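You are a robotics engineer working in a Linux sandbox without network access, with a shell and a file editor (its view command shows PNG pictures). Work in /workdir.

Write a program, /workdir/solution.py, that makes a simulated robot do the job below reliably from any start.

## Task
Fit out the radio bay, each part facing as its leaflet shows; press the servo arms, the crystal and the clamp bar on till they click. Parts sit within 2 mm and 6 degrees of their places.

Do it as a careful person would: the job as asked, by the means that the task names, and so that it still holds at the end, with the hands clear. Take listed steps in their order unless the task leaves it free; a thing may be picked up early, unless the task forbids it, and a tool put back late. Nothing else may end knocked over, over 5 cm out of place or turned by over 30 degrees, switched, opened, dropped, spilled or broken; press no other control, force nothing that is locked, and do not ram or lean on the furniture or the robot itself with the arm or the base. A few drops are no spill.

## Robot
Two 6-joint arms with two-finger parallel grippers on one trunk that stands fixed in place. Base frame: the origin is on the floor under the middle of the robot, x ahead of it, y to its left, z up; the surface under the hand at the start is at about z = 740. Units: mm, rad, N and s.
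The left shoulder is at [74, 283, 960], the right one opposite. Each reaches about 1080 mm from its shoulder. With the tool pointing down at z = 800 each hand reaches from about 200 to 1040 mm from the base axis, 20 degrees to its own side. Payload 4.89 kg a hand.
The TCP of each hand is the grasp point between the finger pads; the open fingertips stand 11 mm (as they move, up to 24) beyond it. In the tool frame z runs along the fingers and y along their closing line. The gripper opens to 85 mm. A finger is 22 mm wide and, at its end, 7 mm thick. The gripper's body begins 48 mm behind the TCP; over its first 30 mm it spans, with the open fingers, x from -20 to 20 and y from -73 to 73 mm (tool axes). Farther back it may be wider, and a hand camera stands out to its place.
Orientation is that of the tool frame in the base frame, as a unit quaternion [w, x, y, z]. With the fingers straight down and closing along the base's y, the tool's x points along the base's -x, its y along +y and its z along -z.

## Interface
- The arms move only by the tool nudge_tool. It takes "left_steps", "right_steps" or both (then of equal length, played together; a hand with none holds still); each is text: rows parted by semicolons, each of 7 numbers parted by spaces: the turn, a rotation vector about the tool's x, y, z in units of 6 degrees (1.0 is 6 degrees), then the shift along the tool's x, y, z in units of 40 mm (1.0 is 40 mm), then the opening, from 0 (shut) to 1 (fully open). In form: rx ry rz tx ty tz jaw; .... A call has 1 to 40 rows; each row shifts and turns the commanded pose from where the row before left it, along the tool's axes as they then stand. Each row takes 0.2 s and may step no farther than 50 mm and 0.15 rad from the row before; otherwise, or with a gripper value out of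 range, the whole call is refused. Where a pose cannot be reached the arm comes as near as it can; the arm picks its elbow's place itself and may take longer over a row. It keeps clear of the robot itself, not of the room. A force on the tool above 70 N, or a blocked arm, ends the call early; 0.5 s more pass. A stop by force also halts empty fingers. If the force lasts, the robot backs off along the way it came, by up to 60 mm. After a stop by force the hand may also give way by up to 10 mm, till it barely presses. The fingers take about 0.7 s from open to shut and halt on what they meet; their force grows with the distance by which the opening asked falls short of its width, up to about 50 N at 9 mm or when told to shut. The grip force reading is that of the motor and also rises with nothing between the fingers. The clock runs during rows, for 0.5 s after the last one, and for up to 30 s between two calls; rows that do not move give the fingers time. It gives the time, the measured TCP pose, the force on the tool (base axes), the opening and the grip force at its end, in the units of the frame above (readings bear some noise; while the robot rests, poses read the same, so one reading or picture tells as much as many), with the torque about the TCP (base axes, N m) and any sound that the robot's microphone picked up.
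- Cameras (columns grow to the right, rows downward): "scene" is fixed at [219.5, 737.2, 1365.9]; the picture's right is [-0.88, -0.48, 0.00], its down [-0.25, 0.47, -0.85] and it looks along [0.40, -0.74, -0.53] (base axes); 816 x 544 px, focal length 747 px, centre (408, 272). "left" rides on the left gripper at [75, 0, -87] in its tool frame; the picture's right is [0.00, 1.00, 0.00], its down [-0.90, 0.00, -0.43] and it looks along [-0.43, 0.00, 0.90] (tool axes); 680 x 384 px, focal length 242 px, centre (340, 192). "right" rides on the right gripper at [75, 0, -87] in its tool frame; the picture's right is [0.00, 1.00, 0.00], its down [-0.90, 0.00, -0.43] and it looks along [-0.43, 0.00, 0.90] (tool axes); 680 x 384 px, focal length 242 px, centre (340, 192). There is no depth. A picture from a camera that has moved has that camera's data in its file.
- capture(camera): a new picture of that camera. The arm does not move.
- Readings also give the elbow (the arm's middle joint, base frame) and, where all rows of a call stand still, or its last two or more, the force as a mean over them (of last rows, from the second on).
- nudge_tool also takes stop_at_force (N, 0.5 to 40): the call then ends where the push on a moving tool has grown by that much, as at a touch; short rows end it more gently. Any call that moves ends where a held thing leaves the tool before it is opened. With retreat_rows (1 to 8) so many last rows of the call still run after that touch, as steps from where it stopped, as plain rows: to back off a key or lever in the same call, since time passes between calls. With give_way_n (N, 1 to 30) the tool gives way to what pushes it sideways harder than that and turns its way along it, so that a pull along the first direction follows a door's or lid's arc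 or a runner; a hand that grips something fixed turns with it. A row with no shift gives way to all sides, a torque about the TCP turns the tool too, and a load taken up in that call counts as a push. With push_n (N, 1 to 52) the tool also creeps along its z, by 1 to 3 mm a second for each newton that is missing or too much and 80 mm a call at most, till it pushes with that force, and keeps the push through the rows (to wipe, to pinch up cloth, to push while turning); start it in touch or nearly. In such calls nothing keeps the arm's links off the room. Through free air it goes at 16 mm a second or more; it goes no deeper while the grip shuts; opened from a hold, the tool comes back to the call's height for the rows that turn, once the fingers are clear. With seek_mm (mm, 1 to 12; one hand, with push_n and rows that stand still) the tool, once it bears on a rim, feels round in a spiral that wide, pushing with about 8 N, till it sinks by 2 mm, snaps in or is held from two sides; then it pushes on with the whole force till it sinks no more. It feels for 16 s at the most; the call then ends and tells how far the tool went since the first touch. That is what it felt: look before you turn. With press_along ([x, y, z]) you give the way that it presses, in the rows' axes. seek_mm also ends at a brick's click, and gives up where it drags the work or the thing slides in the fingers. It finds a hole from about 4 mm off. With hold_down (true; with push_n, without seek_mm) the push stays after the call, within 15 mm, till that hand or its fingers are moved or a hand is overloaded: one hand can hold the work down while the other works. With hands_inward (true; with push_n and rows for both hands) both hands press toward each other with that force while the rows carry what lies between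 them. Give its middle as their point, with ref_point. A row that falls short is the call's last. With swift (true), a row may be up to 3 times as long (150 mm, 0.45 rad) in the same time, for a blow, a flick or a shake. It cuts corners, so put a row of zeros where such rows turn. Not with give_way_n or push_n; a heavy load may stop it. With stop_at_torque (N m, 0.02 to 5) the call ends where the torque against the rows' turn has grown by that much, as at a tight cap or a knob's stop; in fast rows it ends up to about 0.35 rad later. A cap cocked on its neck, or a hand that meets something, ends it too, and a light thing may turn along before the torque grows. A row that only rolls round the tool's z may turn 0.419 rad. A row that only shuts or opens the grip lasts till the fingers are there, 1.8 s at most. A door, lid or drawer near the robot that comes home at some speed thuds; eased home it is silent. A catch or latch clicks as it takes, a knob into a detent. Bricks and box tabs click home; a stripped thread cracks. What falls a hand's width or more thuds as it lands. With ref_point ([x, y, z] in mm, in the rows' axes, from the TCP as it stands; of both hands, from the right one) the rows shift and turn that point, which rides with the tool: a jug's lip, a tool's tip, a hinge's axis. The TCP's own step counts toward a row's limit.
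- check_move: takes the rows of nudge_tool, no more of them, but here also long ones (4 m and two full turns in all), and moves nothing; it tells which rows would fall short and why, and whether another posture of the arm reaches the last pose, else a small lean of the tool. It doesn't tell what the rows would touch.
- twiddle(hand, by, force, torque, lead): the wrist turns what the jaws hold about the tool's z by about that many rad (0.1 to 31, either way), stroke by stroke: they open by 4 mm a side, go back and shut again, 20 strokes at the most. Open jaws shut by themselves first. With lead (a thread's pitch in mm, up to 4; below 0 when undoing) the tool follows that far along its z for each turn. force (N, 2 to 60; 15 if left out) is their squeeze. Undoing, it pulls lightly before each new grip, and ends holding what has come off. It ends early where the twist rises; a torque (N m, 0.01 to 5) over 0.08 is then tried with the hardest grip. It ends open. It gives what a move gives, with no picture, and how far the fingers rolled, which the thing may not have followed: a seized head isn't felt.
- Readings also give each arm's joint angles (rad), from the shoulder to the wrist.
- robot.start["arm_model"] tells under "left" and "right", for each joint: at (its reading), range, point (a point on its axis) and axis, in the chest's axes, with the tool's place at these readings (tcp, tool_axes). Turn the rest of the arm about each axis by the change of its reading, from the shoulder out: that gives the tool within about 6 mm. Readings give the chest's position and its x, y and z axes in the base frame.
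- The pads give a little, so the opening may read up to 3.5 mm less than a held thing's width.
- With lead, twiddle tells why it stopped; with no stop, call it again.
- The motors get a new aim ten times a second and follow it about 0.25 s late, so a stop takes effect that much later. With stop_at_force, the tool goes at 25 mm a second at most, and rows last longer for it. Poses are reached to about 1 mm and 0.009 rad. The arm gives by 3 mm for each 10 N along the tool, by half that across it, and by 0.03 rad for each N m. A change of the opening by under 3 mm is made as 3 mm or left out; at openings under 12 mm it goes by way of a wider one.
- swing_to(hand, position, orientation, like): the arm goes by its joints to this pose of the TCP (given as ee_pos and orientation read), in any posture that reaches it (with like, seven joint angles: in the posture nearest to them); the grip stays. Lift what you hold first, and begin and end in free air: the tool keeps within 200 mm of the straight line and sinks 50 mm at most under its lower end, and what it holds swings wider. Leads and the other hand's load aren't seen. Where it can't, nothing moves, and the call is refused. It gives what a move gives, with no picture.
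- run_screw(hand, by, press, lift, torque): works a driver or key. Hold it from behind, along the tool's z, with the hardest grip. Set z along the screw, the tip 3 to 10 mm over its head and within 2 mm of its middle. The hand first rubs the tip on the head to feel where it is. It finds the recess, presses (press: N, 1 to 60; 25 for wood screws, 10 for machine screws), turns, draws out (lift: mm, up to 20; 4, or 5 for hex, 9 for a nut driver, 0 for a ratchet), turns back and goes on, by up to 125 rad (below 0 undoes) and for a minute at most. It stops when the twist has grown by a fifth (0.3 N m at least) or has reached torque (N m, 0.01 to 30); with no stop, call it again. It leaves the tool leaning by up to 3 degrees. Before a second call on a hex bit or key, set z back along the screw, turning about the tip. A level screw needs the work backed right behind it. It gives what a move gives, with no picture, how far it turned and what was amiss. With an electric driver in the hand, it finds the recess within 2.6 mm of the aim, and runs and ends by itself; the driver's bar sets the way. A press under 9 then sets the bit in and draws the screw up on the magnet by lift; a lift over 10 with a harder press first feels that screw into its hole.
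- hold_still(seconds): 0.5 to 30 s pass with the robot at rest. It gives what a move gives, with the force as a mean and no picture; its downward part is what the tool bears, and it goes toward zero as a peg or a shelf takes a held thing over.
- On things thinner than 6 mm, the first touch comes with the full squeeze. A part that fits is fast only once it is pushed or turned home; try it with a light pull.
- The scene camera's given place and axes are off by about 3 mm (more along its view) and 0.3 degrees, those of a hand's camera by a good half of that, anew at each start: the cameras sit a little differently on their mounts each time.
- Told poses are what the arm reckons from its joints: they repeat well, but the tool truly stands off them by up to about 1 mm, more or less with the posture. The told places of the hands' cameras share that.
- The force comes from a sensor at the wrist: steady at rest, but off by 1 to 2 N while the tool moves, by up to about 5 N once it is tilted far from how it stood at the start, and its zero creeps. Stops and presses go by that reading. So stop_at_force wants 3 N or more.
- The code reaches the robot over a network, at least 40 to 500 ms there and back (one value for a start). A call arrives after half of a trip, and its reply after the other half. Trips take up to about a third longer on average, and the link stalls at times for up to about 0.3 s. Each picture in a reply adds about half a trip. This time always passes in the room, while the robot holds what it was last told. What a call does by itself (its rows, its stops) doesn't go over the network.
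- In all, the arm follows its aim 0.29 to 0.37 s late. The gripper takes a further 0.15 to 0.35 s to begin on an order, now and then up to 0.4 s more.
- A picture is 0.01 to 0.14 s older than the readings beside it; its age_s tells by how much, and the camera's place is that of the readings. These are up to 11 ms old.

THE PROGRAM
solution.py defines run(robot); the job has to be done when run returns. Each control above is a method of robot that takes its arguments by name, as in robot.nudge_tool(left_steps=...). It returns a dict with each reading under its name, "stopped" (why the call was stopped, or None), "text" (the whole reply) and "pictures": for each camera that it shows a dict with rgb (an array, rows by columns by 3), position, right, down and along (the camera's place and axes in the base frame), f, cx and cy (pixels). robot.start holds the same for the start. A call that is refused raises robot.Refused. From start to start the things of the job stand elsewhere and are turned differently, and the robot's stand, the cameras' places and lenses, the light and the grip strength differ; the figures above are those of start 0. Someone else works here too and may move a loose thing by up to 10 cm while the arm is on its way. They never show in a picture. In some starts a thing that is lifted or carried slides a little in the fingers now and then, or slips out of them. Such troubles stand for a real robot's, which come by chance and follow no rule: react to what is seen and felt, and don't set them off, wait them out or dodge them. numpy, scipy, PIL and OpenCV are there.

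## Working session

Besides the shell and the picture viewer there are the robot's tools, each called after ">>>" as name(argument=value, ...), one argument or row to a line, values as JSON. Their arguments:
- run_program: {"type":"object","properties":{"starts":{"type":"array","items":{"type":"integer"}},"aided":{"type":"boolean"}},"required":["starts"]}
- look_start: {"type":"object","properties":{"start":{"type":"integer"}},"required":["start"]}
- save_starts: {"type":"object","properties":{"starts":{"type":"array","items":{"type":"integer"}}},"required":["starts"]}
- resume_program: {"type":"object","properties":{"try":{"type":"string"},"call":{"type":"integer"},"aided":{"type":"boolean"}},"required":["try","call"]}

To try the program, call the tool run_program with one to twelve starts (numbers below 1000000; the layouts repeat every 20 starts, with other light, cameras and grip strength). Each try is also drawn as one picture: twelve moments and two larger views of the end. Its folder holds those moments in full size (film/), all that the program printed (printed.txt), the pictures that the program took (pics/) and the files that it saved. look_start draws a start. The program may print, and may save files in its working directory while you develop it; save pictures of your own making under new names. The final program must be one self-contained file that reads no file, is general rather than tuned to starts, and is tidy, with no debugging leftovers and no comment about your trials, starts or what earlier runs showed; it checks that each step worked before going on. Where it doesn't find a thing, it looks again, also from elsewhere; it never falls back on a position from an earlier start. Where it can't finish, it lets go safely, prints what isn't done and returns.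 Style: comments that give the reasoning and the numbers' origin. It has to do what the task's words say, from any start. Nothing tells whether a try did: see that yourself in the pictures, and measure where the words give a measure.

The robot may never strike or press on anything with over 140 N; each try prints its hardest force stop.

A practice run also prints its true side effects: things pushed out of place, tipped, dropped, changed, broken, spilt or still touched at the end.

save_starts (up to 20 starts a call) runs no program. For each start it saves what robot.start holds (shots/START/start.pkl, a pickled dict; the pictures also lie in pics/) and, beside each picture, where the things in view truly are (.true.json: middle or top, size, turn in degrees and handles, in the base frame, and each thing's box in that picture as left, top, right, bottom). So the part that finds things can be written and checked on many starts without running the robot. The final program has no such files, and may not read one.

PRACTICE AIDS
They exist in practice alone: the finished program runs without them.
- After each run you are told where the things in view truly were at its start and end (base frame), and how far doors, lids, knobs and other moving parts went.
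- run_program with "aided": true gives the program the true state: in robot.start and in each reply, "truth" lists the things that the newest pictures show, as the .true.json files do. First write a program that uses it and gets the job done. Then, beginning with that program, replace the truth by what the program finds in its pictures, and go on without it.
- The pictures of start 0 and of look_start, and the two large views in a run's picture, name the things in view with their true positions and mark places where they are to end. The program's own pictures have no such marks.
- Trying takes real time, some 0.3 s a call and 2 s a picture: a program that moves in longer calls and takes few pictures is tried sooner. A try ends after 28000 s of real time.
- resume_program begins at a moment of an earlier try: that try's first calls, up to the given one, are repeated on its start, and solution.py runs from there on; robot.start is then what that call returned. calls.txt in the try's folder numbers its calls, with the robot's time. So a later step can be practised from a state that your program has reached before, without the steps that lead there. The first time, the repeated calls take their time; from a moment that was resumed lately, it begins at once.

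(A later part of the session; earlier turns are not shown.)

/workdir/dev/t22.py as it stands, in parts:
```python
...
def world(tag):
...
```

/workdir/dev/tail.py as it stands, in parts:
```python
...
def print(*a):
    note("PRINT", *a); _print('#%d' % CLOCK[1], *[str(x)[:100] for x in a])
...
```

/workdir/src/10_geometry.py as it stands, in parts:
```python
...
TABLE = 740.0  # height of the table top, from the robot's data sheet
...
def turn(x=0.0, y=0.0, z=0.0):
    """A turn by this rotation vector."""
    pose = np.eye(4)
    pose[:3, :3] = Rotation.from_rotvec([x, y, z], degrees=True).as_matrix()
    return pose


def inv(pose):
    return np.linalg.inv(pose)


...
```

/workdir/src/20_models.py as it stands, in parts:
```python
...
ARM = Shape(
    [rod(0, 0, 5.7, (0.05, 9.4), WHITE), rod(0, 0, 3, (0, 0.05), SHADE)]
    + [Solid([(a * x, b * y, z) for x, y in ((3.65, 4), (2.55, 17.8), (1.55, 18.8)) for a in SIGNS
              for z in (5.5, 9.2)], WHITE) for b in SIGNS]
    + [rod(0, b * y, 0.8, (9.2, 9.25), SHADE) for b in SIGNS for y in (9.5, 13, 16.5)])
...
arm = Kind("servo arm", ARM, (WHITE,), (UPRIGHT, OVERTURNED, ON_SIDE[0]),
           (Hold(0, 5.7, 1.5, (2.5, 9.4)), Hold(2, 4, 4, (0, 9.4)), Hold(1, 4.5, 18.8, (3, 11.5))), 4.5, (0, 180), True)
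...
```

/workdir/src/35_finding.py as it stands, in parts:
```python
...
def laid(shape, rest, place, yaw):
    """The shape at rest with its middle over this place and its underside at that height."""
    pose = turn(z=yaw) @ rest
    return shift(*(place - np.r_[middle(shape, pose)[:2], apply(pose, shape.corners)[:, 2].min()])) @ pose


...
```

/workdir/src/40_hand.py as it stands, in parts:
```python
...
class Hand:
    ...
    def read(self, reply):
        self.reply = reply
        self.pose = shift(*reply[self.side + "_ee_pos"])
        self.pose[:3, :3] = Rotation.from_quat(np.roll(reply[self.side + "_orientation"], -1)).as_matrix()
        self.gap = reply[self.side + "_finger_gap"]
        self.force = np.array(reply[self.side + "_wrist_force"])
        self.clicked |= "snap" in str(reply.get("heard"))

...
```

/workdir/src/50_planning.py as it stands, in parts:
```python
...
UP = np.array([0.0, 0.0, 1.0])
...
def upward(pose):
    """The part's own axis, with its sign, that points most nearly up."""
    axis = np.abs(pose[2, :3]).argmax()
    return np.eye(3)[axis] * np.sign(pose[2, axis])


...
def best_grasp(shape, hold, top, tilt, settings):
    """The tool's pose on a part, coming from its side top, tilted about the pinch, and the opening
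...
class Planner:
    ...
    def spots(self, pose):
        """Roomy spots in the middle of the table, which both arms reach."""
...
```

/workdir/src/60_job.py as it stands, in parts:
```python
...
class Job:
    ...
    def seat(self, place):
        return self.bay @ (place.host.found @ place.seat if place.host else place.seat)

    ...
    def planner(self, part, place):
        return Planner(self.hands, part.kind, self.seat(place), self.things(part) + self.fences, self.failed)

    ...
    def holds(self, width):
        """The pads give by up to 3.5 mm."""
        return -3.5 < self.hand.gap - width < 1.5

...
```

```bash
cd /workdir; cat src/30_views.py src/35_finding.py
```

```text
# ------------------------------------------------------------------------------------------------
# Pictures
# ------------------------------------------------------------------------------------------------

# The hand camera in the tool frame, from the data sheet: columns are right, down, along, place.
MOUNT = np.array([[0.0, -0.9026, -0.4305, 75.0],
                  [1.0, 0.0, 0.0, 0.0],
                  [0.0, -0.4305, 0.9026, -87.0],
                  [0.0, 0.0, 0.0, 1.0]])
MOUNT[:3, :3] = Rotation.from_matrix(MOUNT[:3, :3]).as_matrix()


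def camera_pose(picture):
    pose = shift(*picture["position"])
    axes = np.column_stack([picture["right"], picture["down"], picture["along"]])
    pose[:3, :3] = Rotation.from_matrix(axes).as_matrix()
    return pose


def table_colour(rgb):
    """The colour of the table, which is the large, nearly grey area in a picture's upper half.
    Where it is burnt out, its tint is taken from its shadows and its level from its dimmest channel."""
    pixels = rgb[:rgb.shape[0] * 5 // 9:2, ::2].reshape(-1, 3).astype(float)
    grey = pixels[np.ptp(pixels, axis=1) < 0.3 * pixels.max(1)]
    colour = np.percentile(grey, 65, axis=0)
    if colour.max() < 250:
        return colour
    unburnt = grey[(grey.max(1) < 250) & (grey.max(1) > 225)]
    tint = np.median(unburnt, axis=0) if len(unburnt) > 50 else TABLE_RGB
    return tint / tint.min() * (colour.min() if colour.min() < 250 else 265.0)


def colour_features(colours):
    """Redness, blueness and brightness of colours given relative to the table's; shade changes
    mainly the last. The added 0.1 calms the grain in dark areas."""
    red, green, blue = np.moveaxis(colours, -1, 0)
    level = np.maximum(red + green + blue, 0) / 3 + 0.1
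    return np.stack([(red - green) / level, (blue - green) / level, np.log(level)], axis=-1)


class View:
    """A picture with its camera, and with the hand that hides a part of it."""

    def __init__(self, picture, pose, white, tool, gap):
        self.pose, self.tool, self.white, self.lights = pose, tool, white, (1.0,)
        self.f = picture["f"]
        self.middle = np.array([picture["cx"], picture["cy"]]) - 0.5  # pixel centres are whole numbers
        self.size = np.array(picture["rgb"].shape[1::-1])
        self.colours = cv2.GaussianBlur(picture["rgb"].astype(np.float32) / np.float32(white), (0, 0), 0.6)
        self.fingers = (gripper(round(gap * 2) / 2), tool)

    def shaded(self):
        """The same view, judged for what lies between the fingers: they keep up to three quarters
        of the light off it."""
        view = copy(self)
        view.lights = (1.0, 0.55, 0.3)
        view.__dict__.pop("odds", None)
        return view

    def judge(self, colours):
        """For each paint, how it fares against the one that goes best with a colour: 0 to 1."""
        features = colour_features(colours)
        like = np.zeros(features.shape[:-1] + (len(PALETTE),), np.float32)
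        for (paint, (rgb, tint_spread, level_spread)), light in product(PALETTE.items(), self.lights):
            typical = colour_features(np.minimum(light * np.array(rgb) / TABLE_RGB, 255 / self.white))
            # Sheen washes a colour out by a fifth or so, but hardly changes its hue.
            strength = np.hypot(*typical[:2])
            scale = np.diag(1 / np.array([tint_spread + 0.2 * strength, tint_spread + 0.025 * strength, level_spread]))
            off = (features - np.float32(typical)) @ np.float32(turn(z=heading(typical))[:3, :3] @ scale)
            like[..., paint] = np.maximum(like[..., paint], 1 / (1 + np.einsum("...k,...k", off, off) / 6))
        like = np.square(np.square(like))
        like[..., BLACK] = np.maximum(like[..., BLACK], 0.55 * like[..., STEEL])  # black plastic under a lamp
        return np.minimum(like / np.maximum(like[..., :SHADE].max(-1, keepdims=True), 0.02), 1)

    @cached_property
    def odds(self):
        return self.judge(self.colours)

    @cached_property
    def clear(self):
        """The pixels that the hand doesn't hide."""
        return self.expect([]) == NOTHING

    def expect(self, things):
        """The paint that each pixel should show, worked out for every third one."""
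        columns, rows = np.meshgrid(*(np.arange(1.0, n + 1, 3) for n in self.size))
        paints = self.cast(np.column_stack([columns.ravel(), rows.ravel()]), things)[3].reshape(rows.shape)
        return paints.repeat(3, 0).repeat(3, 1)[:self.size[1], :self.size[0]]

    def project(self, points):
        local = apply(inv(self.pose), points)
        return self.middle + self.f * local[..., :2] / np.maximum(local[..., 2:], 1.0)

    def inside(self, pixels, margin=1):
        return ((pixels >= margin) & (pixels <= self.size - 1 - margin)).all(-1)

    def rays(self, pixels):
        local = np.concatenate([(pixels - self.middle) / self.f, np.ones(pixels.shape[:-1] + (1,))], -1)
        return local @ self.pose[:3, :3].T / np.linalg.norm(local, axis=-1, keepdims=True)

    def on_level(self, pixels, z):
        """Where the rays through pixels meet the height z."""
        rays, eye = self.rays(np.asarray(pixels, float)), self.pose[:3, 3]
        return eye + rays * (z - eye[2]) / np.minimum(rays[..., 2:], -1e-3)

    def cast(self, pixels, things):
        """What pixels show of things (shape, pose): depth, number of the thing and solid, paint."""
        rays = self.rays(pixels)
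        depth = np.full(len(rays), np.inf)
        thing, solid, paint = np.full((3, len(rays)), NOTHING)
        for number, (shape, pose) in enumerate([*things, self.fingers]):
            found, index, normals = shape.cast(apply(inv(pose), self.pose[:3, 3]), rays @ pose[:3, :3])
            nearer = found < depth
            depth[nearer], thing[nearer], solid[nearer] = found[nearer], number, index[nearer]
            paint[nearer] = lit(shape.paints[index[nearer]], normals[nearer] @ pose[2, :3])
        return depth, thing, solid, paint


def sample(image, pixels):
    """Bilinear samples; pixels has two axes before the last."""
    spots = pixels.astype(np.float32)
    return cv2.remap(image, spots[..., 0], spots[..., 1], cv2.INTER_LINEAR, borderMode=cv2.BORDER_REPLICATE)


def gains(view, shape, poses):
    """For many poses at once: by how many pixels the shape's right paints outnumber the wrong."""
    points, normals, paints, area = shape.surface
    local = np.float32(inv(view.pose) @ poses)
    seen = local[:, :3, :3] @ np.float32(points.T) + local[:, :3, 3:]
    depth = np.maximum(seen[:, 2], 10)
    covered = np.maximum(-(seen * (local[:, :3, :3] @ np.float32(normals.T))).sum(1), 0) / depth ** 3
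    column, row = (np.rint(view.middle[k] + view.f * seen[:, k] / depth).astype(int) for k in (0, 1))
    inside = (column >= 0) & (column < view.size[0]) & (row >= 0) & (row < view.size[1])
    column, row = column * inside, row * inside
    votes = (2 * view.odds[row, column, lit(paints, poses[:, 2, :3] @ normals.T)] - 1) * (inside & view.clear[row, column])
    return (covered * votes).sum(1) * area * view.f ** 2


def search(views, shape, seeds, spread, axes=np.eye(4), rounds=5):
    """The pose near one of the seeds that covers the right paints best. spread: how far to look,
    along and about these axes. Each round scatters the best so far half as widely as the last."""
    dice = np.random.default_rng(0)
    best = np.array(seeds)
    for scale in 0.5 ** np.arange(rounds):
        poses = best[np.arange(360) % len(best)]
        six = dice.uniform(-scale, scale, (len(poses), 6)) * spread
        six[:len(best)] = 0
        pivots = poses[:, :3, :3] @ shape.centre + poses[:, :3, 3]
        poses[:, :3, :3] = Rotation.from_rotvec(six[:, 3:] @ axes[:3, :3].T, degrees=True).as_matrix() @ poses[:, :3, :3]
        poses[:, :3, 3] = pivots + six[:, :3] @ axes[:3, :3].T - poses[:, :3, :3] @ shape.centre
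        scores = sum(gains(view, shape, poses) for view in views)
        best = poses[np.argsort(-scores)[:12]]
    return best[0], scores.max()


def agreement(view, shape, pose, others):
    """How much of the shape's near side is in sight, and how well its paints agree there; 0 to 1."""
    points, normals, paints, _ = shape.surface
    sight = apply(inv(pose), view.pose[:3, 3]) - points
    distance = np.linalg.norm(sight, axis=1)
    weights = np.maximum((sight * normals).sum(1), 0) / distance
    pixels = view.project(apply(pose, points))
    seen = np.flatnonzero((weights > 0) & view.inside(pixels))
    seen = seen[view.cast(pixels[seen], [(shape, pose), *others])[0] > distance[seen] - 1.0]
    column, row = np.rint(pixels[seen]).astype(int).T
    total, paints = weights[seen].sum() + 1e-9, lit(paints, normals @ pose[2, :3])
    return total / (weights.sum() + 1e-9), weights[seen] @ view.odds[row, column, paints[seen]] / total


def outline(view, shape, pose, others):
    """The points where the shape's paint should change in the picture. Gives for each the point
    (own frame), its weight, its pixel, the outward normal in the picture and the paints on both sides."""
    eye = apply(inv(pose), view.pose[:3, 3])
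    to_eye = eye - shape.edges[:, :3]
    faces = [np.where((to_eye * normals).sum(1) > 0, lit(shape.paints[shape.owner], normals @ pose[2, :3]), NOTHING)
             for normals in (shape.edges[:, 6:9], shape.edges[:, 9:12])]
    keep = np.flatnonzero((faces[0] != faces[1]) & (shape.paints[shape.owner] != VEIL))
    keep = keep[view.inside(view.project(apply(pose, shape.edges[keep, :3])), 4)]
    edges, owner = shape.edges[keep], shape.owner[keep]
    pixels = view.project(apply(pose, edges[:, :3]))
    along = view.project(apply(pose, edges[:, :3] + edges[:, 3:6])) - pixels
    lengths = np.linalg.norm(along, axis=1) + 1e-9
    normals = along[:, ::-1] * [1, -1] / lengths[:, None]
    outward = view.project(apply(pose, edges[:, :3] + 0.1 * (edges[:, 6:9] + edges[:, 9:12]))) - pixels
    normals *= np.sign((normals * outward).sum(1, keepdims=True))
    things = [(shape, pose), *others]
    _, thing, solid, inner = view.cast(pixels - normals, things)
    depth, _, _, outer = view.cast(pixels + normals, things)
    good = (thing == 0) & (solid == owner) & (outer != inner) & (outer != VEIL)
    good &= depth > np.linalg.norm(to_eye[keep], axis=1) - 2.0  # not the rim of something nearer
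    weights = np.minimum(lengths / 2, 1)  # samples less than 2 px apart tell nothing new
    weights[(inner == DIM) & (outer != WHITE)] *= 0.3  # a dim face hardly differs from a shadow
    return edges[good, :3], weights[good], pixels[good], normals[good], inner[good], outer[good]


def find_edges(view, pixels, normals, inner, outer, reach):
    """Along each normal: the offset (px) of the step from the inner paint to the outer, and how
    much to trust it."""
    offsets = np.arange(-reach - 3, reach + 3.01, 0.5)
    colours = sample(view.colours, pixels[:, None] + offsets[None, :, None] * normals[:, None])
    odds = view.judge(colours)
    rows = np.arange(len(pixels))
    own = odds[rows, :, inner]
    unknown = np.isin(outer, (NOTHING, SHADE))[:, None]
    beyond = np.where(unknown, 1 - 0.9 * own, odds[rows, :, outer] * (1 - 0.5 * own))
    step = np.zeros(own.shape)
    step[:, 1:-1] = np.linalg.norm(colours[:, 2:] - colours[:, :-2], axis=-1)
    # The paints are judged 1.5 and 2.5 px to each side, where the blur has faded.
    score = step[:, 6:-6] * (np.maximum(own[:, 3:-9], own[:, 1:-11]) + 0.02)
    score *= np.maximum(beyond[:, 9:-3], beyond[:, 11:-1]) + 0.1
    score *= np.exp(-0.5 * (offsets[6:-6] / reach) ** 2)
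    best = score.argmax(1) + 6
    for _ in range(2):  # climb to the very top of the step, then take its centre of mass
        best = np.clip(best + step[rows[:, None], best[:, None] + [-1, 0, 1]].argmax(1) - 1, 4, len(offsets) - 5)
    around = best[:, None] + np.arange(-3, 4)
    mass = np.maximum(step[rows[:, None], around] - 0.5 * step[rows, best][:, None], 0) + 1e-9
    return (mass * offsets[around]).sum(1) / mass.sum(1), np.clip(score.max(1) / 0.04, 0, 1)


def fit(views, shape, pose, slack, others=(), reaches=(6, 4, 2.5, 2, 2), axes=np.eye(4)):
    """Moves a shape till its outline lies on the edges in the views. slack: how far it may be off,
    along and about these axes. Gives the pose and the share of the outline that was found."""
    start, moved, share = pose, np.zeros(6), 0.0
    pivot, axes = apply(pose, shape.centre), axes[:3, :3]
    slack = np.asarray(slack, float) + 1e-4
    for reach in reaches:
        rows, misses, trusts, total = [], [], [], 0.0
        for view in views:
            points, weights, pixels, normals, inner, outer = outline(view, shape, pose, others)
            if len(points):
                miss, trust = find_edges(view, pixels, normals, inner, outer, reach)
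                world = apply(pose, points)
                lever = world - apply(pose, shape.centre)
                motions = list(axes.T) + [np.cross(axis, lever) * np.pi / 180 for axis in axes.T]
                rows.append(np.column_stack([((view.project(world + 0.01 * m) - pixels) * normals).sum(1) * 100
                                             for m in motions]))
                misses.append(miss)
                trusts.append(trust * weights)
                total += weights.sum()
        if not rows:
            return start, 0.0
        rows, misses, trusts = np.vstack(rows), np.concatenate(misses), np.concatenate(trusts)
        step = np.zeros(6)
        for width in np.geomspace(reach, max(0.5, reach / 5), 6):
            # Neighbouring samples err together, so each counts as if it were good to 1 px only.
            weights = trusts / (1 + ((misses - rows @ step) / width) ** 2) ** 2
            step = np.linalg.solve(rows.T * weights @ rows + np.diag(slack ** -2),
                                   rows.T @ (weights * misses) - moved / slack ** 2)
        moved += step
        pose = shift(*(pivot + axes @ moved[:3])) @ turn(*(axes @ moved[3:])) @ shift(*-pivot) @ start
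        share = trusts @ (np.abs(misses - rows @ step) < 1.0) / total
    return pose, share


# ------------------------------------------------------------------------------------------------
# Finding things
# ------------------------------------------------------------------------------------------------

CLEAN, SURE, LIKELY = 0.7, 0.55, 0.3  # qualities: a clean match has 0.6 to 0.9, a chance one 0.2 at most


def middle(shape, pose):
    return apply(pose, shape.centre)


def laid(shape, rest, place, yaw):
    """The shape at rest with its middle over this place and its underside at that height."""
    pose = turn(z=yaw) @ rest
    return shift(*(place - np.r_[middle(shape, pose)[:2], apply(pose, shape.corners)[:, 2].min()])) @ pose


def spun(shape, pose, angle):
    """The pose turned about the upright through the shape's middle."""
    pivot = middle(shape, pose)
    return shift(*pivot) @ turn(z=angle) @ shift(*-pivot) @ pose


def floors(place, things):
    """The heights that a part near a place (x, y) may lie at, the most widespread first."""
    grid = np.array([(x, y, -300.0) for x in range(-12, 13, 3) for y in range(-12, 13, 3)])
    eye, rays = np.r_[place, TABLE + 300], grid / np.linalg.norm(grid, axis=1, keepdims=True)
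    levels = np.full(len(rays), TABLE)
    for shape, pose in things:
        levels = np.maximum(levels, eye[2] + rays[:, 2] * shape.cast(apply(inv(pose), eye), rays @ pose[:3, :3])[0])
    found = []
    while len(levels) >= 8 and len(found) < 3:
        alike = np.abs(levels[:, None] - levels) < 1.5
        group = alike[alike.sum(1).argmax()]
        if group.sum() >= 8:
            found.append(np.median(levels[group]))
        levels = levels[~group]
    return found


def nearby(things, shape, pose, reach=150):
    return [(s, p) for s, p in things
            if np.linalg.norm(middle(s, p) - middle(shape, pose)) < s.radius + shape.radius + reach]


def patches(view, kind, things):
    """Patches of a kind's paints that the known things don't explain: x, y and area (mm2)."""
    expected = view.expect(things)
    for paint in kind.keys:
        explained = ndimage.binary_dilation((expected == paint) | (expected == VEIL) | ~view.clear, iterations=3)
        mask = ndimage.binary_opening((view.odds[..., paint] > 0.6) & ~explained, np.ones((2, 2)))
        _, _, stats, centres = cv2.connectedComponentsWithStats(np.uint8(mask))
        # A patch is taken to lie on what its ray meets: the table or a known thing.
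        levels = np.maximum(view.pose[2, 3] + np.minimum(view.rays(centres)[:, 2], -1e-3) * view.cast(centres, things)[0], TABLE)
        for count, centre, level in zip(stats[1:, cv2.CC_STAT_AREA], centres[1:], levels[1:]):
            place = view.on_level(centre, level + kind.shape.centre[2])
            area = count * (apply(inv(view.pose), place)[2] / view.f) ** 2
            if count >= 8 and area < 3 * kind.shape.radius ** 2 and 200 < place[0] < 1000 and abs(place[1]) < 600:
                yield place[0], place[1], area


def quality(views, shape, pose, things):
    """How well both paints and outline agree, 0 to 1, over the views that show the shape."""
    weights, marks = [0.05], [0.0]
    for view in views:
        seen, agree = agreement(view, shape, pose, things)
        _, lengths, pixels, normals, inner, outer = outline(view, shape, pose, things)
        if seen > 0.2 and len(pixels) > 10:
            miss, trust = find_edges(view, pixels, normals, inner, outer, 2.5)
            weights.append(seen ** 2)
            marks.append(agree * np.average(trust * (np.abs(miss) < 1.5), weights=lengths))
    return np.average(marks, weights=weights)


def best_views(views, place):
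    views = [view for view in views if view.inside(view.project(place))]
    return sorted(views, key=lambda view: np.linalg.norm(view.pose[:3, 3] - place))[:4]


def track(views, shape, pose, things, spread=8, angle=6):
    """Finds a shape near a pose, as if slid on its support. Gives its pose and the quality."""
    views, things = best_views(views, middle(shape, pose)), nearby(things, shape, pose)
    if not views:
        return pose, 0.0
    guesses = pose, search(views, shape, [pose], [spread, spread, 0, 0, 0, angle])[0]
    fits = [fit(views, shape, guess, [4, 4, 0, 0, 0, 6], things, reaches=(4, 2.5, 2))[0] for guess in guesses]
    return best([(p, quality(views, shape, p, things)) for p in fits])


def weighed(kind, trial, things):
    """A trial (pose, quality) marked down by how unlikely it is that a part lies so: in an unusual
    way, aslant with nothing to lean on, or sunk or afloat by more than the 1.5 mm of measuring."""
    pose, mark = trial
    points = apply(pose, kind.shape.surface[0])
    gap = min([np.inf] + [shape.distance(apply(inv(at), points), but=SHADE).min() for shape, at in things if shape is not LEAFLET])
    if pose[2, :3] @ kind.rests[0][2, :3] < 0.99:
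        mark *= 0.92 if np.abs(pose[2, :3]).max() > 0.99 else 0.78 if gap < 2 else 0.6
    gap = min(gap, points[:, 2].min() - TABLE, 4)  # when well afloat, it may lie on a part that it hides
    return pose, mark * 0.85 ** max(abs(gap) - 1.5, 0) if kind.holds else mark


def propped(views, kind, pose, things):
    """Like track, for a part that may lean on something; that takes two views."""
    shape = kind.shape
    views, things = best_views(views, middle(shape, pose)), nearby(things, shape, pose)
    if len(views) < 2:
        return pose, 0.0
    seeds = [shift(z=z) @ pose for z in (0, -6, 6, 12)]
    pose, _ = search(views, shape, [search(views, shape, seeds, [8, 8, 6, 35, 35, 20])[0]], [3, 3, 3, 12, 12, 8])
    pose, _ = fit(views, shape, pose, [3, 3, 3, 8, 8, 6], things, reaches=(4, 2.5, 2, 2))
    return weighed(kind, (pose, 0.92 * quality(views, shape, pose, things)), things)  # freedom flatters a match


def best(trials):
    return max(trials, key=lambda trial: trial[1])


def locate(views, kind, place, things):
    """The pose and quality of a kind that lies somehow near a place (x, y)."""
    shape = kind.shape
    views, spread = best_views(views, np.r_[place, TABLE]), max(12, shape.radius / 2)
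    trials = [(shift(*place, TABLE), 0.0)]
    for floor, rest in product(floors(place, things) if kind.holds else [TABLE], kind.rests if views else ()):
        # Paints alone hardly tell which way a thing points, so the outline picks among four ways.
        ways = [search(views, shape, [laid(shape, rest, np.r_[place, floor], way + yaw) for yaw in (-30, 0, 30)],
                       [spread, spread, 0, 0, 0, 15]) for way in (0, 90, 180, 270)]
        for pose, gain in ways:
            if gain > 0.5 * best(ways)[1]:
                trials.append(weighed(kind, track(views, shape, pose, things), things))
                note("trial", kind.name, floor, upward(pose), middle(shape, trials[-1][0]), trials[-1][1], trials[-1][1])
        if best(trials)[1] > CLEAN:
            return best(trials)
    likeliest = sorted(trials, key=lambda trial: -trial[1])[:3]
    trials += [propped(views, kind, pose, things) for pose, mark in likeliest if mark > 0.15 and kind.holds]
    note("propped", [(middle(shape, p), p[2, :3], m) for p, m in trials[-3:] if m > 0.2])
    return best(trials)


def find(views, kind, count, things, hints):
    """Up to count poses of a kind that isn't among the known things; hints are tried first."""
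    shape, found = kind.shape, []

    def is_new(pose):
        taken = [p for p, _ in found] + [p for s, p in things if s is shape]
        return all(np.linalg.norm(middle(shape, p) - middle(shape, pose)) > 15 for p in taken)

    for hint in filter(is_new, hints):
        pose, mark = track(views, shape, hint, things, 3, 3)
        if mark > 0.4 and len(found) < count:
            found.append((pose, 1.0))
    things = things + [(shape, pose) for pose, _ in found]
    spots = np.array([spot for view in views if len(found) < count for spot in patches(view, kind, things)]).reshape(-1, 3)
    for _ in range(12):
        if not len(spots) or sum(mark > SURE for _, mark in found) >= count:
            break
        near = np.linalg.norm(spots[:, None, :2] - spots[:, :2], axis=-1) < max(15, 0.6 * shape.radius)
        cluster = near[(near @ np.sqrt(spots[:, 2])).argmax()]
        pose, mark = locate(views, kind, np.average(spots[cluster, :2], 0, spots[cluster, 2]), things)
        spots = spots[~cluster]
        if mark > LIKELY and is_new(pose):
            found.append((pose, mark))
            spots = spots[np.linalg.norm(spots[:, :2] - middle(shape, pose)[:2], axis=1) > shape.radius]
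    return [pose for pose, _ in sorted(found, key=lambda trial: -trial[1])[:count]]


def shows_print(view, pose):
    """Only a line of print tells the pack's top from its sides. It darkens the middle of the face
    by about 15 %, against the strips 4 mm to each side."""
    x, y = np.meshgrid(np.arange(-7, 7.1, 0.5), np.arange(-16, 17, 1.0))
    face = apply(pose, np.stack([x, y, 0 * x + PACK.high[2]], -1))
    level = sample(view.colours, view.project(face))[..., :2].mean((0, 2))
    return any(level[k - 2:k + 3].mean() < 0.95 * min(level[k - 9:k - 6].mean(), level[k + 7:k + 10].mean())
               for k in range(11, 18))


def find_leaflet(views):
    """Sweeps a plane with the leaflet's slope through the room till the print on it falls in the
    same place in all views."""
    step = 5.0
    across, up = np.meshgrid(np.arange(-400, 480, step), np.arange(10, LEAFLET_LENGTH, step))
    face = apply(turn(y=-LEAFLET_SLOPE), np.stack([up, across, 0 * up], -1))
    prints = []
    for view in views:
        level = np.log(view.colours.mean(-1) + 0.1)
        detail = cv2.GaussianBlur(level, (0, 0), 1.2) - cv2.GaussianBlur(level, (0, 0), 5)
        prints.append(np.tanh(15 * detail) * ndimage.binary_erosion(view.clear, iterations=8))
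    most, found = 0.0, None
    for foot in np.arange(650, 1000, step):
        for yaw in range(-12, 13, 2):
            pose = shift(foot, 0, TABLE) @ turn(z=yaw)
            seen = np.array([sample(p, view.project(apply(pose, face))) for p, view in zip(prints, views)])
            match = (seen.sum(0) ** 2 - (seen ** 2).sum(0)).sum(0)
            windows = np.convolve(match, np.ones(int(LEAFLET_WIDTH / step)), "same")
            if windows.max() > most:
                most, found = windows.max(), pose @ shift(y=across[0, windows.argmax()])
    return found
```

```bash
cd /workdir; cat src/40_hand.py; cat dev/t22.py; cat dev/lib.py dev/sub.py dev/two.sh; ls dev; ls runs | tail -30
```

```text
# ------------------------------------------------------------------------------------------------
# One arm with its hand and camera
# ------------------------------------------------------------------------------------------------

OPEN = 85.0


class Mishap(Exception):
    """A step went otherwise than planned; the job goes on after a fresh look."""


def between(a, b, step=40.0, angle=8.0):
    """Poses on the straight way from a (left out) to b. The defaults are safely inside a row's
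    limits of 50 mm and 0.15 rad."""
    six = twist(inv(a) @ b)
    count = int(max(np.linalg.norm(six[:3]) / step, np.linalg.norm(six[3:]) / angle)) + 1
    return [a @ from_twist(six * (k + 1) / count) for k in range(count)]


class Hand:
    def __init__(self, robot, side):
        self.robot, self.side = robot, side
        self.sign = 1 if side == "left" else -1
        self.park = shift(450, 450 * self.sign, 1050) @ DOWN  # high up at its own side
        self.twin = (PARKED, shift(450, -450 * self.sign, 1050))  # the other arm, when parked
        self.mount, self.white = MOUNT, None
        self.clicked = False
        self.read(robot.start)
        self.aim, self.jaw = self.pose, OPEN  # what the hand was last told; rows count from there
        self.rests = 1  # how many readings the aim has been checked against
        model = robot.start["arm_model"][side]
        self.turning = [i for i, axis in enumerate(model["axis"]) if any(axis)]
        self.at, self.range, points, self.axes = (np.array(model[key])[self.turning]
                                                  for key in ("at", "range", "point", "axis"))
        self.points = points + robot.start["chest position"]  # the chest's axes are the base's
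        self.home = self.pose

    def read(self, reply):
        self.reply = reply
        self.pose = shift(*reply[self.side + "_ee_pos"])
        self.pose[:3, :3] = Rotation.from_quat(np.roll(reply[self.side + "_orientation"], -1)).as_matrix()
        self.gap = reply[self.side + "_finger_gap"]
        self.force = np.array(reply[self.side + "_wrist_force"])
        self.clicked |= "snap" in str(reply.get("heard"))

    def chain(self, joints):
        """The tool's pose at these joint angles, and each joint's point and axis."""
        pose, points, axes = np.eye(4), [], []
        turns = Rotation.from_rotvec(self.axes * (joints - self.at)[:, None]).as_matrix()
        for point, axis, rotation in zip(self.points, self.axes, turns):
            points.append(apply(pose, point))
            axes.append(pose[:3, :3] @ axis)
            link = shift(*(point - rotation @ point))
            link[:3, :3] = rotation
            pose = pose @ link
        return pose @ self.home, np.array(points), np.array(axes)

    def solve(self, goal, margin=0.02):
        """Joint angles for a pose in the posture of the start (elbow up, wrist down), or None.
        margin (rad) is kept from the joints' ends and from the stretched arm."""
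        joints = self.at.copy()
        for _ in range(30):
            pose, points, axes = self.chain(joints)
            miss = np.r_[goal[:3, 3] - pose[:3, 3], np.radians(rotvec(goal @ inv(pose)))]
            if np.linalg.norm(miss * [1, 1, 1, 200, 200, 200]) < 0.5:
                joints[5] = np.radians(wrap(np.degrees(joints[5])))
                inside = (joints > self.range[:, 0] + margin) & (joints < self.range[:, 1] - margin)
                return joints if inside.all() and joints[2] > 0.1 + 2 * margin and np.sin(joints[4]) > 0.3 else None
            jacobian = np.vstack([np.cross(axes, pose[:3, 3] - points).T, axes.T])
            step = np.linalg.lstsq(jacobian, miss, rcond=None)[0]
            joints += step / max(1.0, np.abs(step[:5]).max() / 0.4)
        return None

    def limb(self, tool, joints):
        """Balls (x, y, z, radius) that enclose forearm and wrist."""
        line = [*self.chain(joints)[1][2:5], apply(tool, [0, 0, -242])]
        return np.array([[*(a + k * (b - a)), 62] for a, b in zip(line, line[1:]) for k in (0.25, 0.5, 0.75, 1)])

    def follow(self, poses, settle=0, **options):
        """Plays poses as rows, then stands still for some rows. Tells whether all were played."""
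        rows = []
        for pose in list(poses) + [None] * settle:
            six = np.zeros(6) if pose is None else twist(inv(self.aim) @ pose)
            rows.append(" ".join("%.5f" % v for v in (*six[3:] / 6, *six[:3] / 40, self.jaw / OPEN)))
            self.aim = self.aim @ from_twist(six)
        for k in range(0, len(rows), 40):
            self.read(self.robot.nudge_tool(**{self.side + "_steps": ";".join(rows[k:k + 40])}, **options))
            if self.reply["stopped"] or "push_n" in options or "give_way_n" in options:
                self.aim, self.rests = self.pose, 0
            if self.reply["stopped"]:
                return False
        return True

    def go(self, poses, **options):
        """A move through free air. Each reading at rest strays by about 0.3 mm from the aim, so
        after a touch has left the aim in doubt, it is drawn to the running mean of the readings."""
        if not self.follow(poses, 2, **options):
            raise Mishap("the %s hand was stopped: %s" % (self.side, self.reply["stopped"]))
        off = twist(inv(self.aim) @ self.pose)
        self.rests = 1 if np.linalg.norm(off[:3]) > 2 else min(self.rests + 1, 4)
        self.aim = self.aim @ from_twist(off / self.rests)

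    def move(self, goal, step=40.0, **options):
        self.go(between(self.aim, goal, step), **options)

    def lower(self, goal, force, **options):
        """Goes toward a pose till it meets that force. Tells whether it did."""
        return not self.follow(between(self.aim, goal, 3.0), stop_at_force=force, **options)

    def push(self, force, poses=(), **options):
        """Presses straight down, standing still or along some poses."""
        self.follow(poses, 0 if poses else 4, push_n=force, press_along=[float(-v) for v in self.aim[2, :3]], **options)
        if not self.reply["stopped"]:  # the aim stays sunk by what arm and pads give: 0.47 mm a newton
            self.aim = shift(z=-0.47 * max(self.force[2], 0)) @ self.pose

    def grip(self, gap):
        """Sets the opening; a row that does nothing else lasts till the fingers are there."""
        self.jaw = min(gap, OPEN)
        self.follow([], 1)

    def look(self):
        reply = self.robot.capture(camera=self.side)
        self.clicked |= "snap" in str(reply.get("heard"))
        picture = reply["pictures"][self.side]
        if self.white is None:  # the exposure stays the same, and the first view is mostly table
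            self.white = table_colour(picture["rgb"])
        # The camera's axes are told more finely than the tool's, its place less well than the TCP.
        tool = camera_pose(picture) @ inv(MOUNT)
        tool[:3, 3] = self.pose[:3, 3]
        return View(picture, tool @ self.mount, self.white, tool, self.gap)

    def calibrate(self, views):
        """The camera sits a millimetre or two off its told place; the pads in its views show how."""
        fixed = [copy(view) for view in views]
        for view in fixed:
            view.pose, view.fingers = MOUNT, (view.fingers[0], np.eye(4))
        pads, _ = fit(fixed, fixed[0].fingers[0], np.eye(4), [1.5, 1.5, 1.5, 0, 0, 0])
        self.mount = inv(pads) @ MOUNT
        for view in views:
            view.pose = view.tool @ self.mount
# planner and routes for parts dropped anywhere on the table
exec(open('/workdir/dev/lib.py').read())
KIND={'standard servo':servo,'radio receiver':receiver,'receiver pack':pack,'receiver crystal':crystal,'servo arm':arm,'clamp bar':bar}
def world(tag):
    V,TR,log=load_survey(tag,False); j=Job(FakeRobot(0))
    for t in TR:
        if t['name']=='leaflet': j.fixtures.append((LEAFLET,shift(*t['centre'][:2],TABLE)@turn(z=t['yaw']+90)@shift(x=-99)))
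        if t['name']=='green scrap tray': j.fixtures.append((TRAY,true_pose(t))); j.fences.append((BEYOND_TRAY,shift(*t['centre'][:2],TABLE)))
        if t['name']=='small parts board': j.fixtures.append((BOARD,true_pose(t)))
        if t['name']=='radio bay': j.bay=true_pose(t)
    j.loose=[Part(KIND[t['name']],true_pose(t)) for t in TR if t['name'] in KIND]
    for h in j.hands:
        h.aim=h.park; h.go=(lambda h:lambda poses,**k:setattr(h,'aim',poses[-1] if poses else h.aim))(h)
    return j
DET=[]
def note(*a):
    if a[0]=='detour': DET.append(round(a[1],1))
def chain(j,part,pl):
    out=''
    try:
        for k in range(6):
            j.approach(part,pl); m=j.move; h=j.hand; h.gap=m.hold.width if m.hold else 0
            if not m.hold: out+=" drag%.0f"%np.linalg.norm(m.goal[:3,3]); part.pose=m.goal@part.pose; h.aim=backed(part.pose@m.grasp,0); continue
            tool=part.pose@m.grasp; tilt=np.degrees(np.arccos(min(1,-tool[2,2]))); out+=' %s%s'%(h.side[0],'%.0f'%tilt if tilt>1 else '')
            h.aim=shift(z=15)@tool; j.part=part; j.held=inv(m.grasp); goal=j.seat(pl)@m.goal if m.final else m.goal
            j.travel(h,raised(goal@m.grasp,h.gap,j.load())); j.part=None; part.pose=goal; h.aim=backed(goal@m.grasp@shift(z=-30),m.gap)
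            if m.final: return out,True
    except Mishap as e: out+=' '+str(e)[9:20]
    j.part=None
    for h in j.hands: h.aim=h.park
    return out,False
if sys.argv[0].endswith('t22.py'):
  for tag in sys.argv[1:]:
    j=world(tag); dice=np.random.default_rng(int(tag[-1])); t0=time.time(); out=tag; DET.clear()
    for pl in j.places:
        part=[p for p in j.loose if p.kind is pl.kind][0]; was=part.pose; seat=j.seat(pl)
        for n in range(3):
            if n<2:
                for _ in range(50):
                    xy=was[:2,3]+dice.uniform(0,.8)*(seat-was)[:2,3]+dice.normal(0,30,2); rest=pl.kind.rests[dice.integers(len(pl.kind.rests))]
                    part.pose=laid(pl.kind.shape,rest,np.r_[xy,TABLE],dice.uniform(0,360))
                    if min(s.distance(apply(inv(p),apply(part.pose,pl.kind.shape.surface[0]))).min() for s,p in j.things(part))>0: break
            else: part.pose=was
            p0=part.pose; room=min(s.distance(apply(inv(p),apply(part.pose,pl.kind.shape.surface[0]))).min() for s,p in j.things(part))
            t1=time.time(); o,ok=chain(j,part,pl); t1=time.time()-t1
            if ok and (t1>15 or "drag" in o): out+="\n    slow %s%s %.0fs"%(pl.kind.name,o,t1)
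            if not ok: out+='\n    FAIL %s %s up%s room %.0f:%s'%(pl.kind.name,p0[:2,3].round(),upward(p0).astype(int),room,o)+" %.0fs"%t1
        pl.found=inv(j.bay)@seat; j.loose.remove(part)
    print(out,'\n    detours',DET,'%.0fs'%(time.time()-t0),flush=True)
import sys,pickle,glob,json,time; sys.path.insert(0,'/workdir/dev')
for _f in sorted(glob.glob('/workdir/src/[0-9]*.py')): exec(compile(open(_f).read(),_f,'exec'))
from mont import mont
np.set_printoptions(precision=2,suppress=True,linewidth=170)
class FakeRobot:
    def __init__(s,k): s.start=pickle.load(open('/workdir/shots/%d/start.pkl'%k,'rb'))
def wire(im,v,shape,T,scale,col=(0,255,0)):
    px=v.project(apply(T,shape.edges[:,:3]))
    for p in px: cv2.circle(im,tuple(((p+.5)*scale).astype(int)),1,col,-1)
SURV=sorted(glob.glob('/workdir/runs/009_*')+glob.glob('/workdir/runs/010_*'))
def bgr(rgb): return np.ascontiguousarray(rgb[:,:,::-1])
def mkview(side,o,c,white=None,mount=MOUNT):
    pic=c['pictures'][side]
    tool=camera_pose(pic)@inv(MOUNT); tool[:3,3]=o[side+'_ee_pos']
    v=View(pic,tool@mount,table_colour(pic['rgb']) if white is None else white,tool,o[side+'_finger_gap']); v.rgb=pic['rgb']; v.truth=c.get('truth')
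    return v
NAMES={'radio bay':BAY,'standard servo':SERVO,'radio receiver':RECEIVER,'receiver pack':PACK,'servo arm':ARM,'receiver crystal':CRYSTAL,'clamp bar':BAR,'small parts board':BOARD}
def true_pose(t):
    c=t['centre']; n=t['name']
    if n=='receiver crystal' and t['tilt']>45:
        return shift(*c[:2],c[2]+.5)@turn(z=t['yaw'])@turn(y=-t['tilt'])@shift(z=-11.5)
    z={'servo arm':759.9,'clamp bar':758.1}.get(n,740) if t['foot_top_z'][0]<765 else t['foot_top_z'][0]
    return shift(c[0],c[1],z)@turn(z=t['yaw'])
def true_things(truth): return [(t['name'],NAMES[t['name']],true_pose(t)) for t in truth if t['name'] in NAMES]
def overlay(v,things,scale=5,pad=12,edges=True,box_=None,reach=2,others=[]):
    im=cv2.resize(np.ascontiguousarray(v.rgb[:,:,::-1]),None,fx=scale,fy=scale,interpolation=cv2.INTER_CUBIC)
    allp=[]
    for i,(sh,T) in enumerate(things):
        pts,ww_,px,n,a,b=outline(v,sh,T,things[:i]+things[i+1:]+others); allp.append(px)
        if not len(px): continue
        m,w=find_edges(v,px,n,a,b,reach)
        for p,q,ww in zip(px,px+m[:,None]*n,w):
            cv2.circle(im,tuple(((p+.5)*scale).astype(int)),1,(0,255,0),-1)
            if edges and ww>.3: cv2.circle(im,tuple(((q+.5)*scale).astype(int)),1,(255,0,255),-1)
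    allp=np.vstack(allp)
    if box_ is None:
        if not len(allp): return im[:10,:10]
        lo=np.maximum(allp.min(0)-pad,0); hi=allp.max(0)+pad
    else: lo,hi=np.array(box_[:2]),np.array(box_[2:])
    lo=(lo*scale).astype(int); hi=(hi*scale).astype(int)
    return im[lo[1]:hi[1],lo[0]:hi[0]]
TN={'bay':'radio bay','board':'small parts board','tray':'green scrap tray','servo':'standard servo','receiver':'radio receiver','pack':'receiver pack','crystal':'receiver crystal','arm':'servo arm','bar':'clamp bar'}
def load_survey(tag,calib=True):
    d=[x for x in SURV if x[-3:]==tag][0]
    st,log=pickle.load(open(d+'/log.pkl','rb'))
    white={s:table_colour(c['pictures'][s]['rgb']) for n,s,o,c in log if n=='A'}
    mount={}
    for n,s,o,c in log:
        if n=='A':
            v=mkview(s,o,c,white[s]); pose,sh=fit([v],v.fingers[0],v.tool,[1.5,1.5,1.5,.01,.01,.01]); mount[s]=inv(pose)@v.pose if calib else MOUNT
            load_survey.cal[s]=(twist(inv(v.tool)@pose)[:3],sh)
    V=[mkview(s,o,c,white[s],mount[s]) for n,s,o,c in log]
    TR=list({(t['name'],tuple(t['centre'])):t for t in st['truth']+[t for l in log[:6] for t in l[3]['truth']]}.values())
    return V,TR,log
load_survey.cal={}
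class Run:
    def __init__(s,tag):
        s.dir=sorted(glob.glob("/workdir/runs/*%s/log.pkl"%tag))[-1][:-8]
        s.start,s.log=pickle.load(open(s.dir+'/log.pkl','rb')); s.notes=open(s.dir+'/notes.txt').read().split('\n'); s.cal={}
    def reading(s,i):
        while s.log[i][0]=='capture': i-=1
        return s.log[i][2]
    def pic(s,i):
        side=s.log[i][1]['camera']; p=dict(s.log[i][2]['pictures'][side]); p['rgb']=cv2.imdecode(p['rgb'],1); return side,p
    def raw(s,i,white=None,mount=MOUNT):
        side,p=s.pic(i); return mkview(side,s.reading(i),dict(pictures={side:p},truth=s.log[i][2].get('truth')),white,mount)
    def view(s,i):
        side=s.log[i][1]['camera']
        if side not in s.cal:
            ids=[k for k,l in enumerate(s.log) if l[0]=='capture' and l[1]['camera']==side][:3]
            w=s.raw(ids[0]).white; h=Hand.__new__(Hand); h.calibrate([s.raw(k,w) for k in ids]); s.cal[side]=(w,h.mount)
        return s.raw(i,*s.cal[side])
    def tool(s,i,side):
        h=Hand.__new__(Hand); h.side=side; h.clicked=False; h.read(s.reading(i)); return h
    def show(s,a,b,name=None):
        for i in range(a,min(b,len(s.log))):
            n,kw,r=s.log[i]
            if n=='capture':
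                side=kw['camera']; h=s.tool(i,side); out='%d look %s'%(i,side[0])
                ts=[t for t in r.get('truth') or [] if (name or 'zzz') in t['name']]
                if ts:
                    t=min(ts,key=lambda t:np.linalg.norm(t['centre']-h.pose[:3,3])); out+=' true %s yaw %s tilt %s intool %s'%(t['centre'],t['yaw'],t['tilt'],apply(inv(h.pose),t['centre']))
            else:
                side='left' if 'left_steps' in kw else 'right'; h=s.tool(i,side)
                out='%d %s rows %d %s -> %s F %s gap %.1f %s'%(i,side[0],len(kw[side+'_steps'].split(';')),{k[:8]:v for k,v in kw.items() if 'steps' not in k and k!='press_along'},h.pose[:3,3],h.force,h.gap,(r['stopped'] or '')[14:110])
            print(out)
            for l in s.notes:
                if l.startswith('#%d '%i): print('      ',l[:170])
    def crop(s,i,box=(230,110,450,330),scale=2):
        im=bgr(s.pic(i)[1]['rgb'])[box[1]:box[3],box[0]:box[2]]; im=cv2.resize(im,None,fx=scale,fy=scale,interpolation=cv2.INTER_CUBIC)
        cv2.putText(im,str(i),(3,14),0,.5,(0,255,0),1); return im
TRUE_NAME={'servo':'standard servo','receiver':'radio receiver','pack':'receiver pack','crystal':'receiver crystal','servo arm':'servo arm','clamp bar':'clamp bar'}
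def snap_job(r,i):
    """the job as it stood at picture i, and the view"""
    if not hasattr(r,'S'): r.S=pickle.load(open(r.dir+'/snap.pkl','rb'))
    s=r.S[i]; G=globals(); j=Job.__new__(Job); j.places=leaflet_steps(); j.bay=s['bay']
    for p,f in zip(j.places,s['found']): p.found=f
    j.fixtures=[(G[n],p) for n,p in s['fixtures']]; j.fences=[(TRUNK,np.eye(4))]; j.loose=[Part(G[n if n!='kind' else 'arm'],p.copy()) for n,p in s['loose']]
    j.part=None if s['part'] is None else j.loose[s['part']]; j.held=s['held']; j.gripped=s.get('gripped'); j.hands=[]; j.snap=s
    return j,r.raw(i,s['white'],s['mount'])
def true_near(r,i,name,at):
    ts=[t for t in r.log[i][2].get('truth') or [] if t['name']==TRUE_NAME.get(name,name)]
    return min(ts,key=lambda t:np.linalg.norm(t['centre']-at)) if ts else None
def note(*a): pass
def sub(f,a,b):
    f='/workdir/src/'+[x for x in __import__('os').listdir('/workdir/src') if x.startswith(str(f))][0]
    s=open(f).read(); assert s.count(a)==1,(f,s.count(a),a); open(f,'w').write(s.replace(a,b))
def swap(f,a,b,new):
    f='/workdir/src/'+[x for x in __import__('os').listdir('/workdir/src') if x.startswith(str(f))][0]
    s=open(f).read(); i=s.index(a); j=s.index(b,i+1) if b else len(s); open(f,'w').write(s[:i]+new+s[j:])
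#!/bin/bash
# usage: two.sh script "args a" "args b"
export OMP_NUM_THREADS=1 OPENBLAS_NUM_THREADS=1
cd /workdir; python $1 $2 > /tmp/a.txt 2>&1 & python $1 $3 > /tmp/b.txt 2>&1; wait; cat /tmp/a.txt /tmp/b.txt
base0.py
base1.py
both.sh
build.sh
colours.pkl
common.py
dimfit.py
dims.json
dragtest.py
drop.py
exp1.py
exp2.py
exp3.py
exp4.py
expbase.py
fit005.pkl
held.pkl
heldlist.pkl
lib.py
m1.png
m2.png
mkheld.py
models_p.py
mont.py
pics.py
pp.py
pr.sh
rect.py
show.py
snap.py
solution_012.py
src_012
src_016
sub.py
t1.py
t10.py
t11.py
t12.py
t13.py
t14.py
t15.py
t16.py
t17.py
t18.py
t19.py
t2.py
t20.py
t21.py
t22.py
t23.py
t24.py
t25.py
t26.py
t27.py
t28.py
t29.py
t3.py
t4.py
t5.py
t6.py
t7.py
t8.py
t9.py
tail.py
two.sh
012_start205
012_start206
012_start207
012_start208
012_start209
012_start210
013_start202
014_start202
014_start204
014_start207
014_start211
014_start212
014_start213
015_start214
015_start215
015_start216
015_start217
015_start218
015_start219
016_start220
016_start221
016_start222
016_start223
017_start224
018_start225
018_start226
018_start227
018_start228
018_start229
018_start230
```

```bash
cd /workdir; cp -r src dev/src_018; export OMP_NUM_THREADS=1 OPENBLAS_NUM_THREADS=1; cat > dev/t30.py <<'E'
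exec(open('/workdir/dev/t22.py').read())
j=world('100'); 
pl=j.places[3]
for p in j.places[:3]:
    p.found=inv(j.bay)@j.seat(p); j.loose.remove([q for q in j.loose if q.kind is servo][0])
part=[p for p in j.loose if p.kind is arm][0]
P=j.planner(part,pl)
spot=next(P.spots(part.pose)); print(spot)
for rest in arm.rests:
  pose=laid(ARM,rest,spot,30); top=upward(pose)
  print('rest',top)
  for hold in arm.holds[::-1]:
    pinch=np.eye(3)[hold.axis]
    for sense in (1,-1):
        new_top=sense*np.cross(top,pinch)
        stable=any(abs(r[2,:3]@new_top)>.9 for r in arm.rests)
        if top[hold.axis] or new_top[2]<=top[2] or not stable: continue
        rs=turn(*Rotation.align_vectors([UP],[new_top])[0].as_rotvec(degrees=True))
        for tilt in (45,52,38):
            trial=laid(ARM,rs,TABLE*UP,0)
            a=best_grasp(ARM,hold,top,-sense*tilt,[(pose,P.things)])
            b=best_grasp(ARM,hold,top,-sense*tilt,[(trial,[])])
            f=best_grasp(ARM,hold,top,-sense*tilt,[(pose,P.things),(trial,[])])
            print(hold.axis,new_top,tilt,a and (a[0][:3,3],a[1]),b and (b[0][:3,3],b[1]),bool(f))
E
timeout 300 python dev/t30.py; diff dev/src_016/20_models.py src/20_models.py
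```

```text
[400.   0. 740.]
rest [0. 0. 1.]
rest [-0. -0. -1.]
1 [1. 0. 0.] 45 (array([  6.76,   0.  , -13.65]), np.float64(49.6)) (array([17.36,  0.  , -1.63]), np.float64(49.6)) False
1 [1. 0. 0.] 52 (array([  8.48,   0.  , -12.07]), np.float64(49.6)) (array([18.33,  0.  ,  0.54]), np.float64(49.6)) False
1 [1. 0. 0.] 38 (array([  7.01,   0.  , -14.71]), np.float64(49.6)) (array([16.19,  0.  , -3.73]), np.float64(49.6)) False
1 [-1. -0. -0.] 45 (array([ -6.76,   0.  , -13.65]), np.float64(49.6)) (array([-17.36,   0.  ,  -1.63]), np.float64(49.6)) False
1 [-1. -0. -0.] 52 (array([ -8.48,   0.  , -12.07]), np.float64(49.6)) (array([-18.33,   0.  ,   0.54]), np.float64(49.6)) False
1 [-1. -0. -0.] 38 (array([ -7.01,   0.  , -14.71]), np.float64(49.6)) (array([-16.19,   0.  ,  -3.73]), np.float64(49.6)) False
rest [-1. -0. -0.]
1 [-0. -0.  1.] 45 (array([-17.36,   0.  ,  16.13]), np.float64(49.6)) (array([-9.58,  0.  , 22.49]), np.float64(49.6)) True
1 [-0. -0.  1.] 52 (array([-16.19,   0.  ,  18.23]), np.float64(49.6)) (array([-7.7,  0. , 23.6]), np.float64(49.6)) True
1 [-0. -0.  1.] 38 (array([-18.33,   0.  ,  13.96]), np.float64(49.6)) (array([-9.37,  0.  , 22.18]), np.float64(49.6)) True
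17c17
<     + [box((a * 10, a * 10.1), 16, (5, 20.7), STEEL) for a in SIGNS])
---
>     + [box((a * 10, a * 10.1), 16, (5, 20.7), WHITE) for a in SIGNS])
28,29c28
<     [rod(0, 0, 5.7, (0.3, 5.5), STEEL)]  # the hub's side looks grey
<     + [rod(0, 0, 5.7, zs, WHITE) for zs in ((0.05, 0.3), (5.5, 9.4))] + [rod(0, 0, 3, (0, 0.05), SHADE)]
---
>     [rod(0, 0, 5.7, (0.05, 9.4), WHITE), rod(0, 0, 3, (0, 0.05), SHADE)]
105c104,105
<              (Hold(0, 10, 11, (27.5, 37.2)), Hold(1, 8.9, 26.9, (25.1, 28))), 25.1)
---
>              (Hold(0, 10, 11, (27.5, 37.2)), Hold(2, 10, (-19, 1), (0, 37.2)), Hold(1, 10, 20, (0, 20)),
>               Hold(1, 8.9, 26.9, (25.1, 28))), 25.1)
107c107
<                 (Hold(0, 15, 11, (7.5, 17)), Hold(1, 11, 23, (2, 17))), 5.2)
---
>                 (Hold(0, 15, 11, (7.5, 17)), Hold(2, 11, 11, (0, 18.4)), Hold(1, 11, 23, (2, 17))), 5.2)
109c109
<             (Hold(0, 14.2, 11, (9.5, 23)), Hold(1, 8, 25.75, (6, 23))), 7.1, (0, 180))
---
>             (Hold(0, 14.2, 11, (9.5, 23)), Hold(2, 8, 11, (0, 29)), Hold(1, 8, 25.75, (6, 23))), 7.1, (0, 180))
111c111,112
<                (Hold(1, 3.5, 6.6, (13, 22.8)), Hold(0, 3.55, 6.6, (10.5, 22.8))), 7.6, (0, 180), True)
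---
>                (Hold(1, 3.5, 6.6, (13, 22.8)), Hold(0, 3.55, 6.6, (10.5, 22.8)), Hold(2, 3, 5.8, (0, 22.8))),
>                7.6, (0, 180), True)
113c114
<            (Hold(0, 5.7, 1.5, (2.5, 9.4)), Hold(2, 4, 4, (0, 9.4)), Hold(1, 1.5, 18.8, (5.5, 9.2))), 4.5, (0, 180), True)
---
>            (Hold(0, 5.7, 1.5, (2.5, 9.4)), Hold(2, 4, 4, (0, 9.4)), Hold(1, 4.5, 18.8, (3, 11.5))), 4.5, (0, 180), True)
170c171,172
<            STEEL: ((100, 97, 92), 0.035, 0.33), SHADE: ((24, 23, 21), 0.5, 0.4)}
---
>            STEEL: ((100, 97, 92), 0.035, 0.33), SHADE: ((24, 23, 21), 0.5, 0.4),
>            DIM: ((90, 87, 80), 0.05, 0.5)}
```

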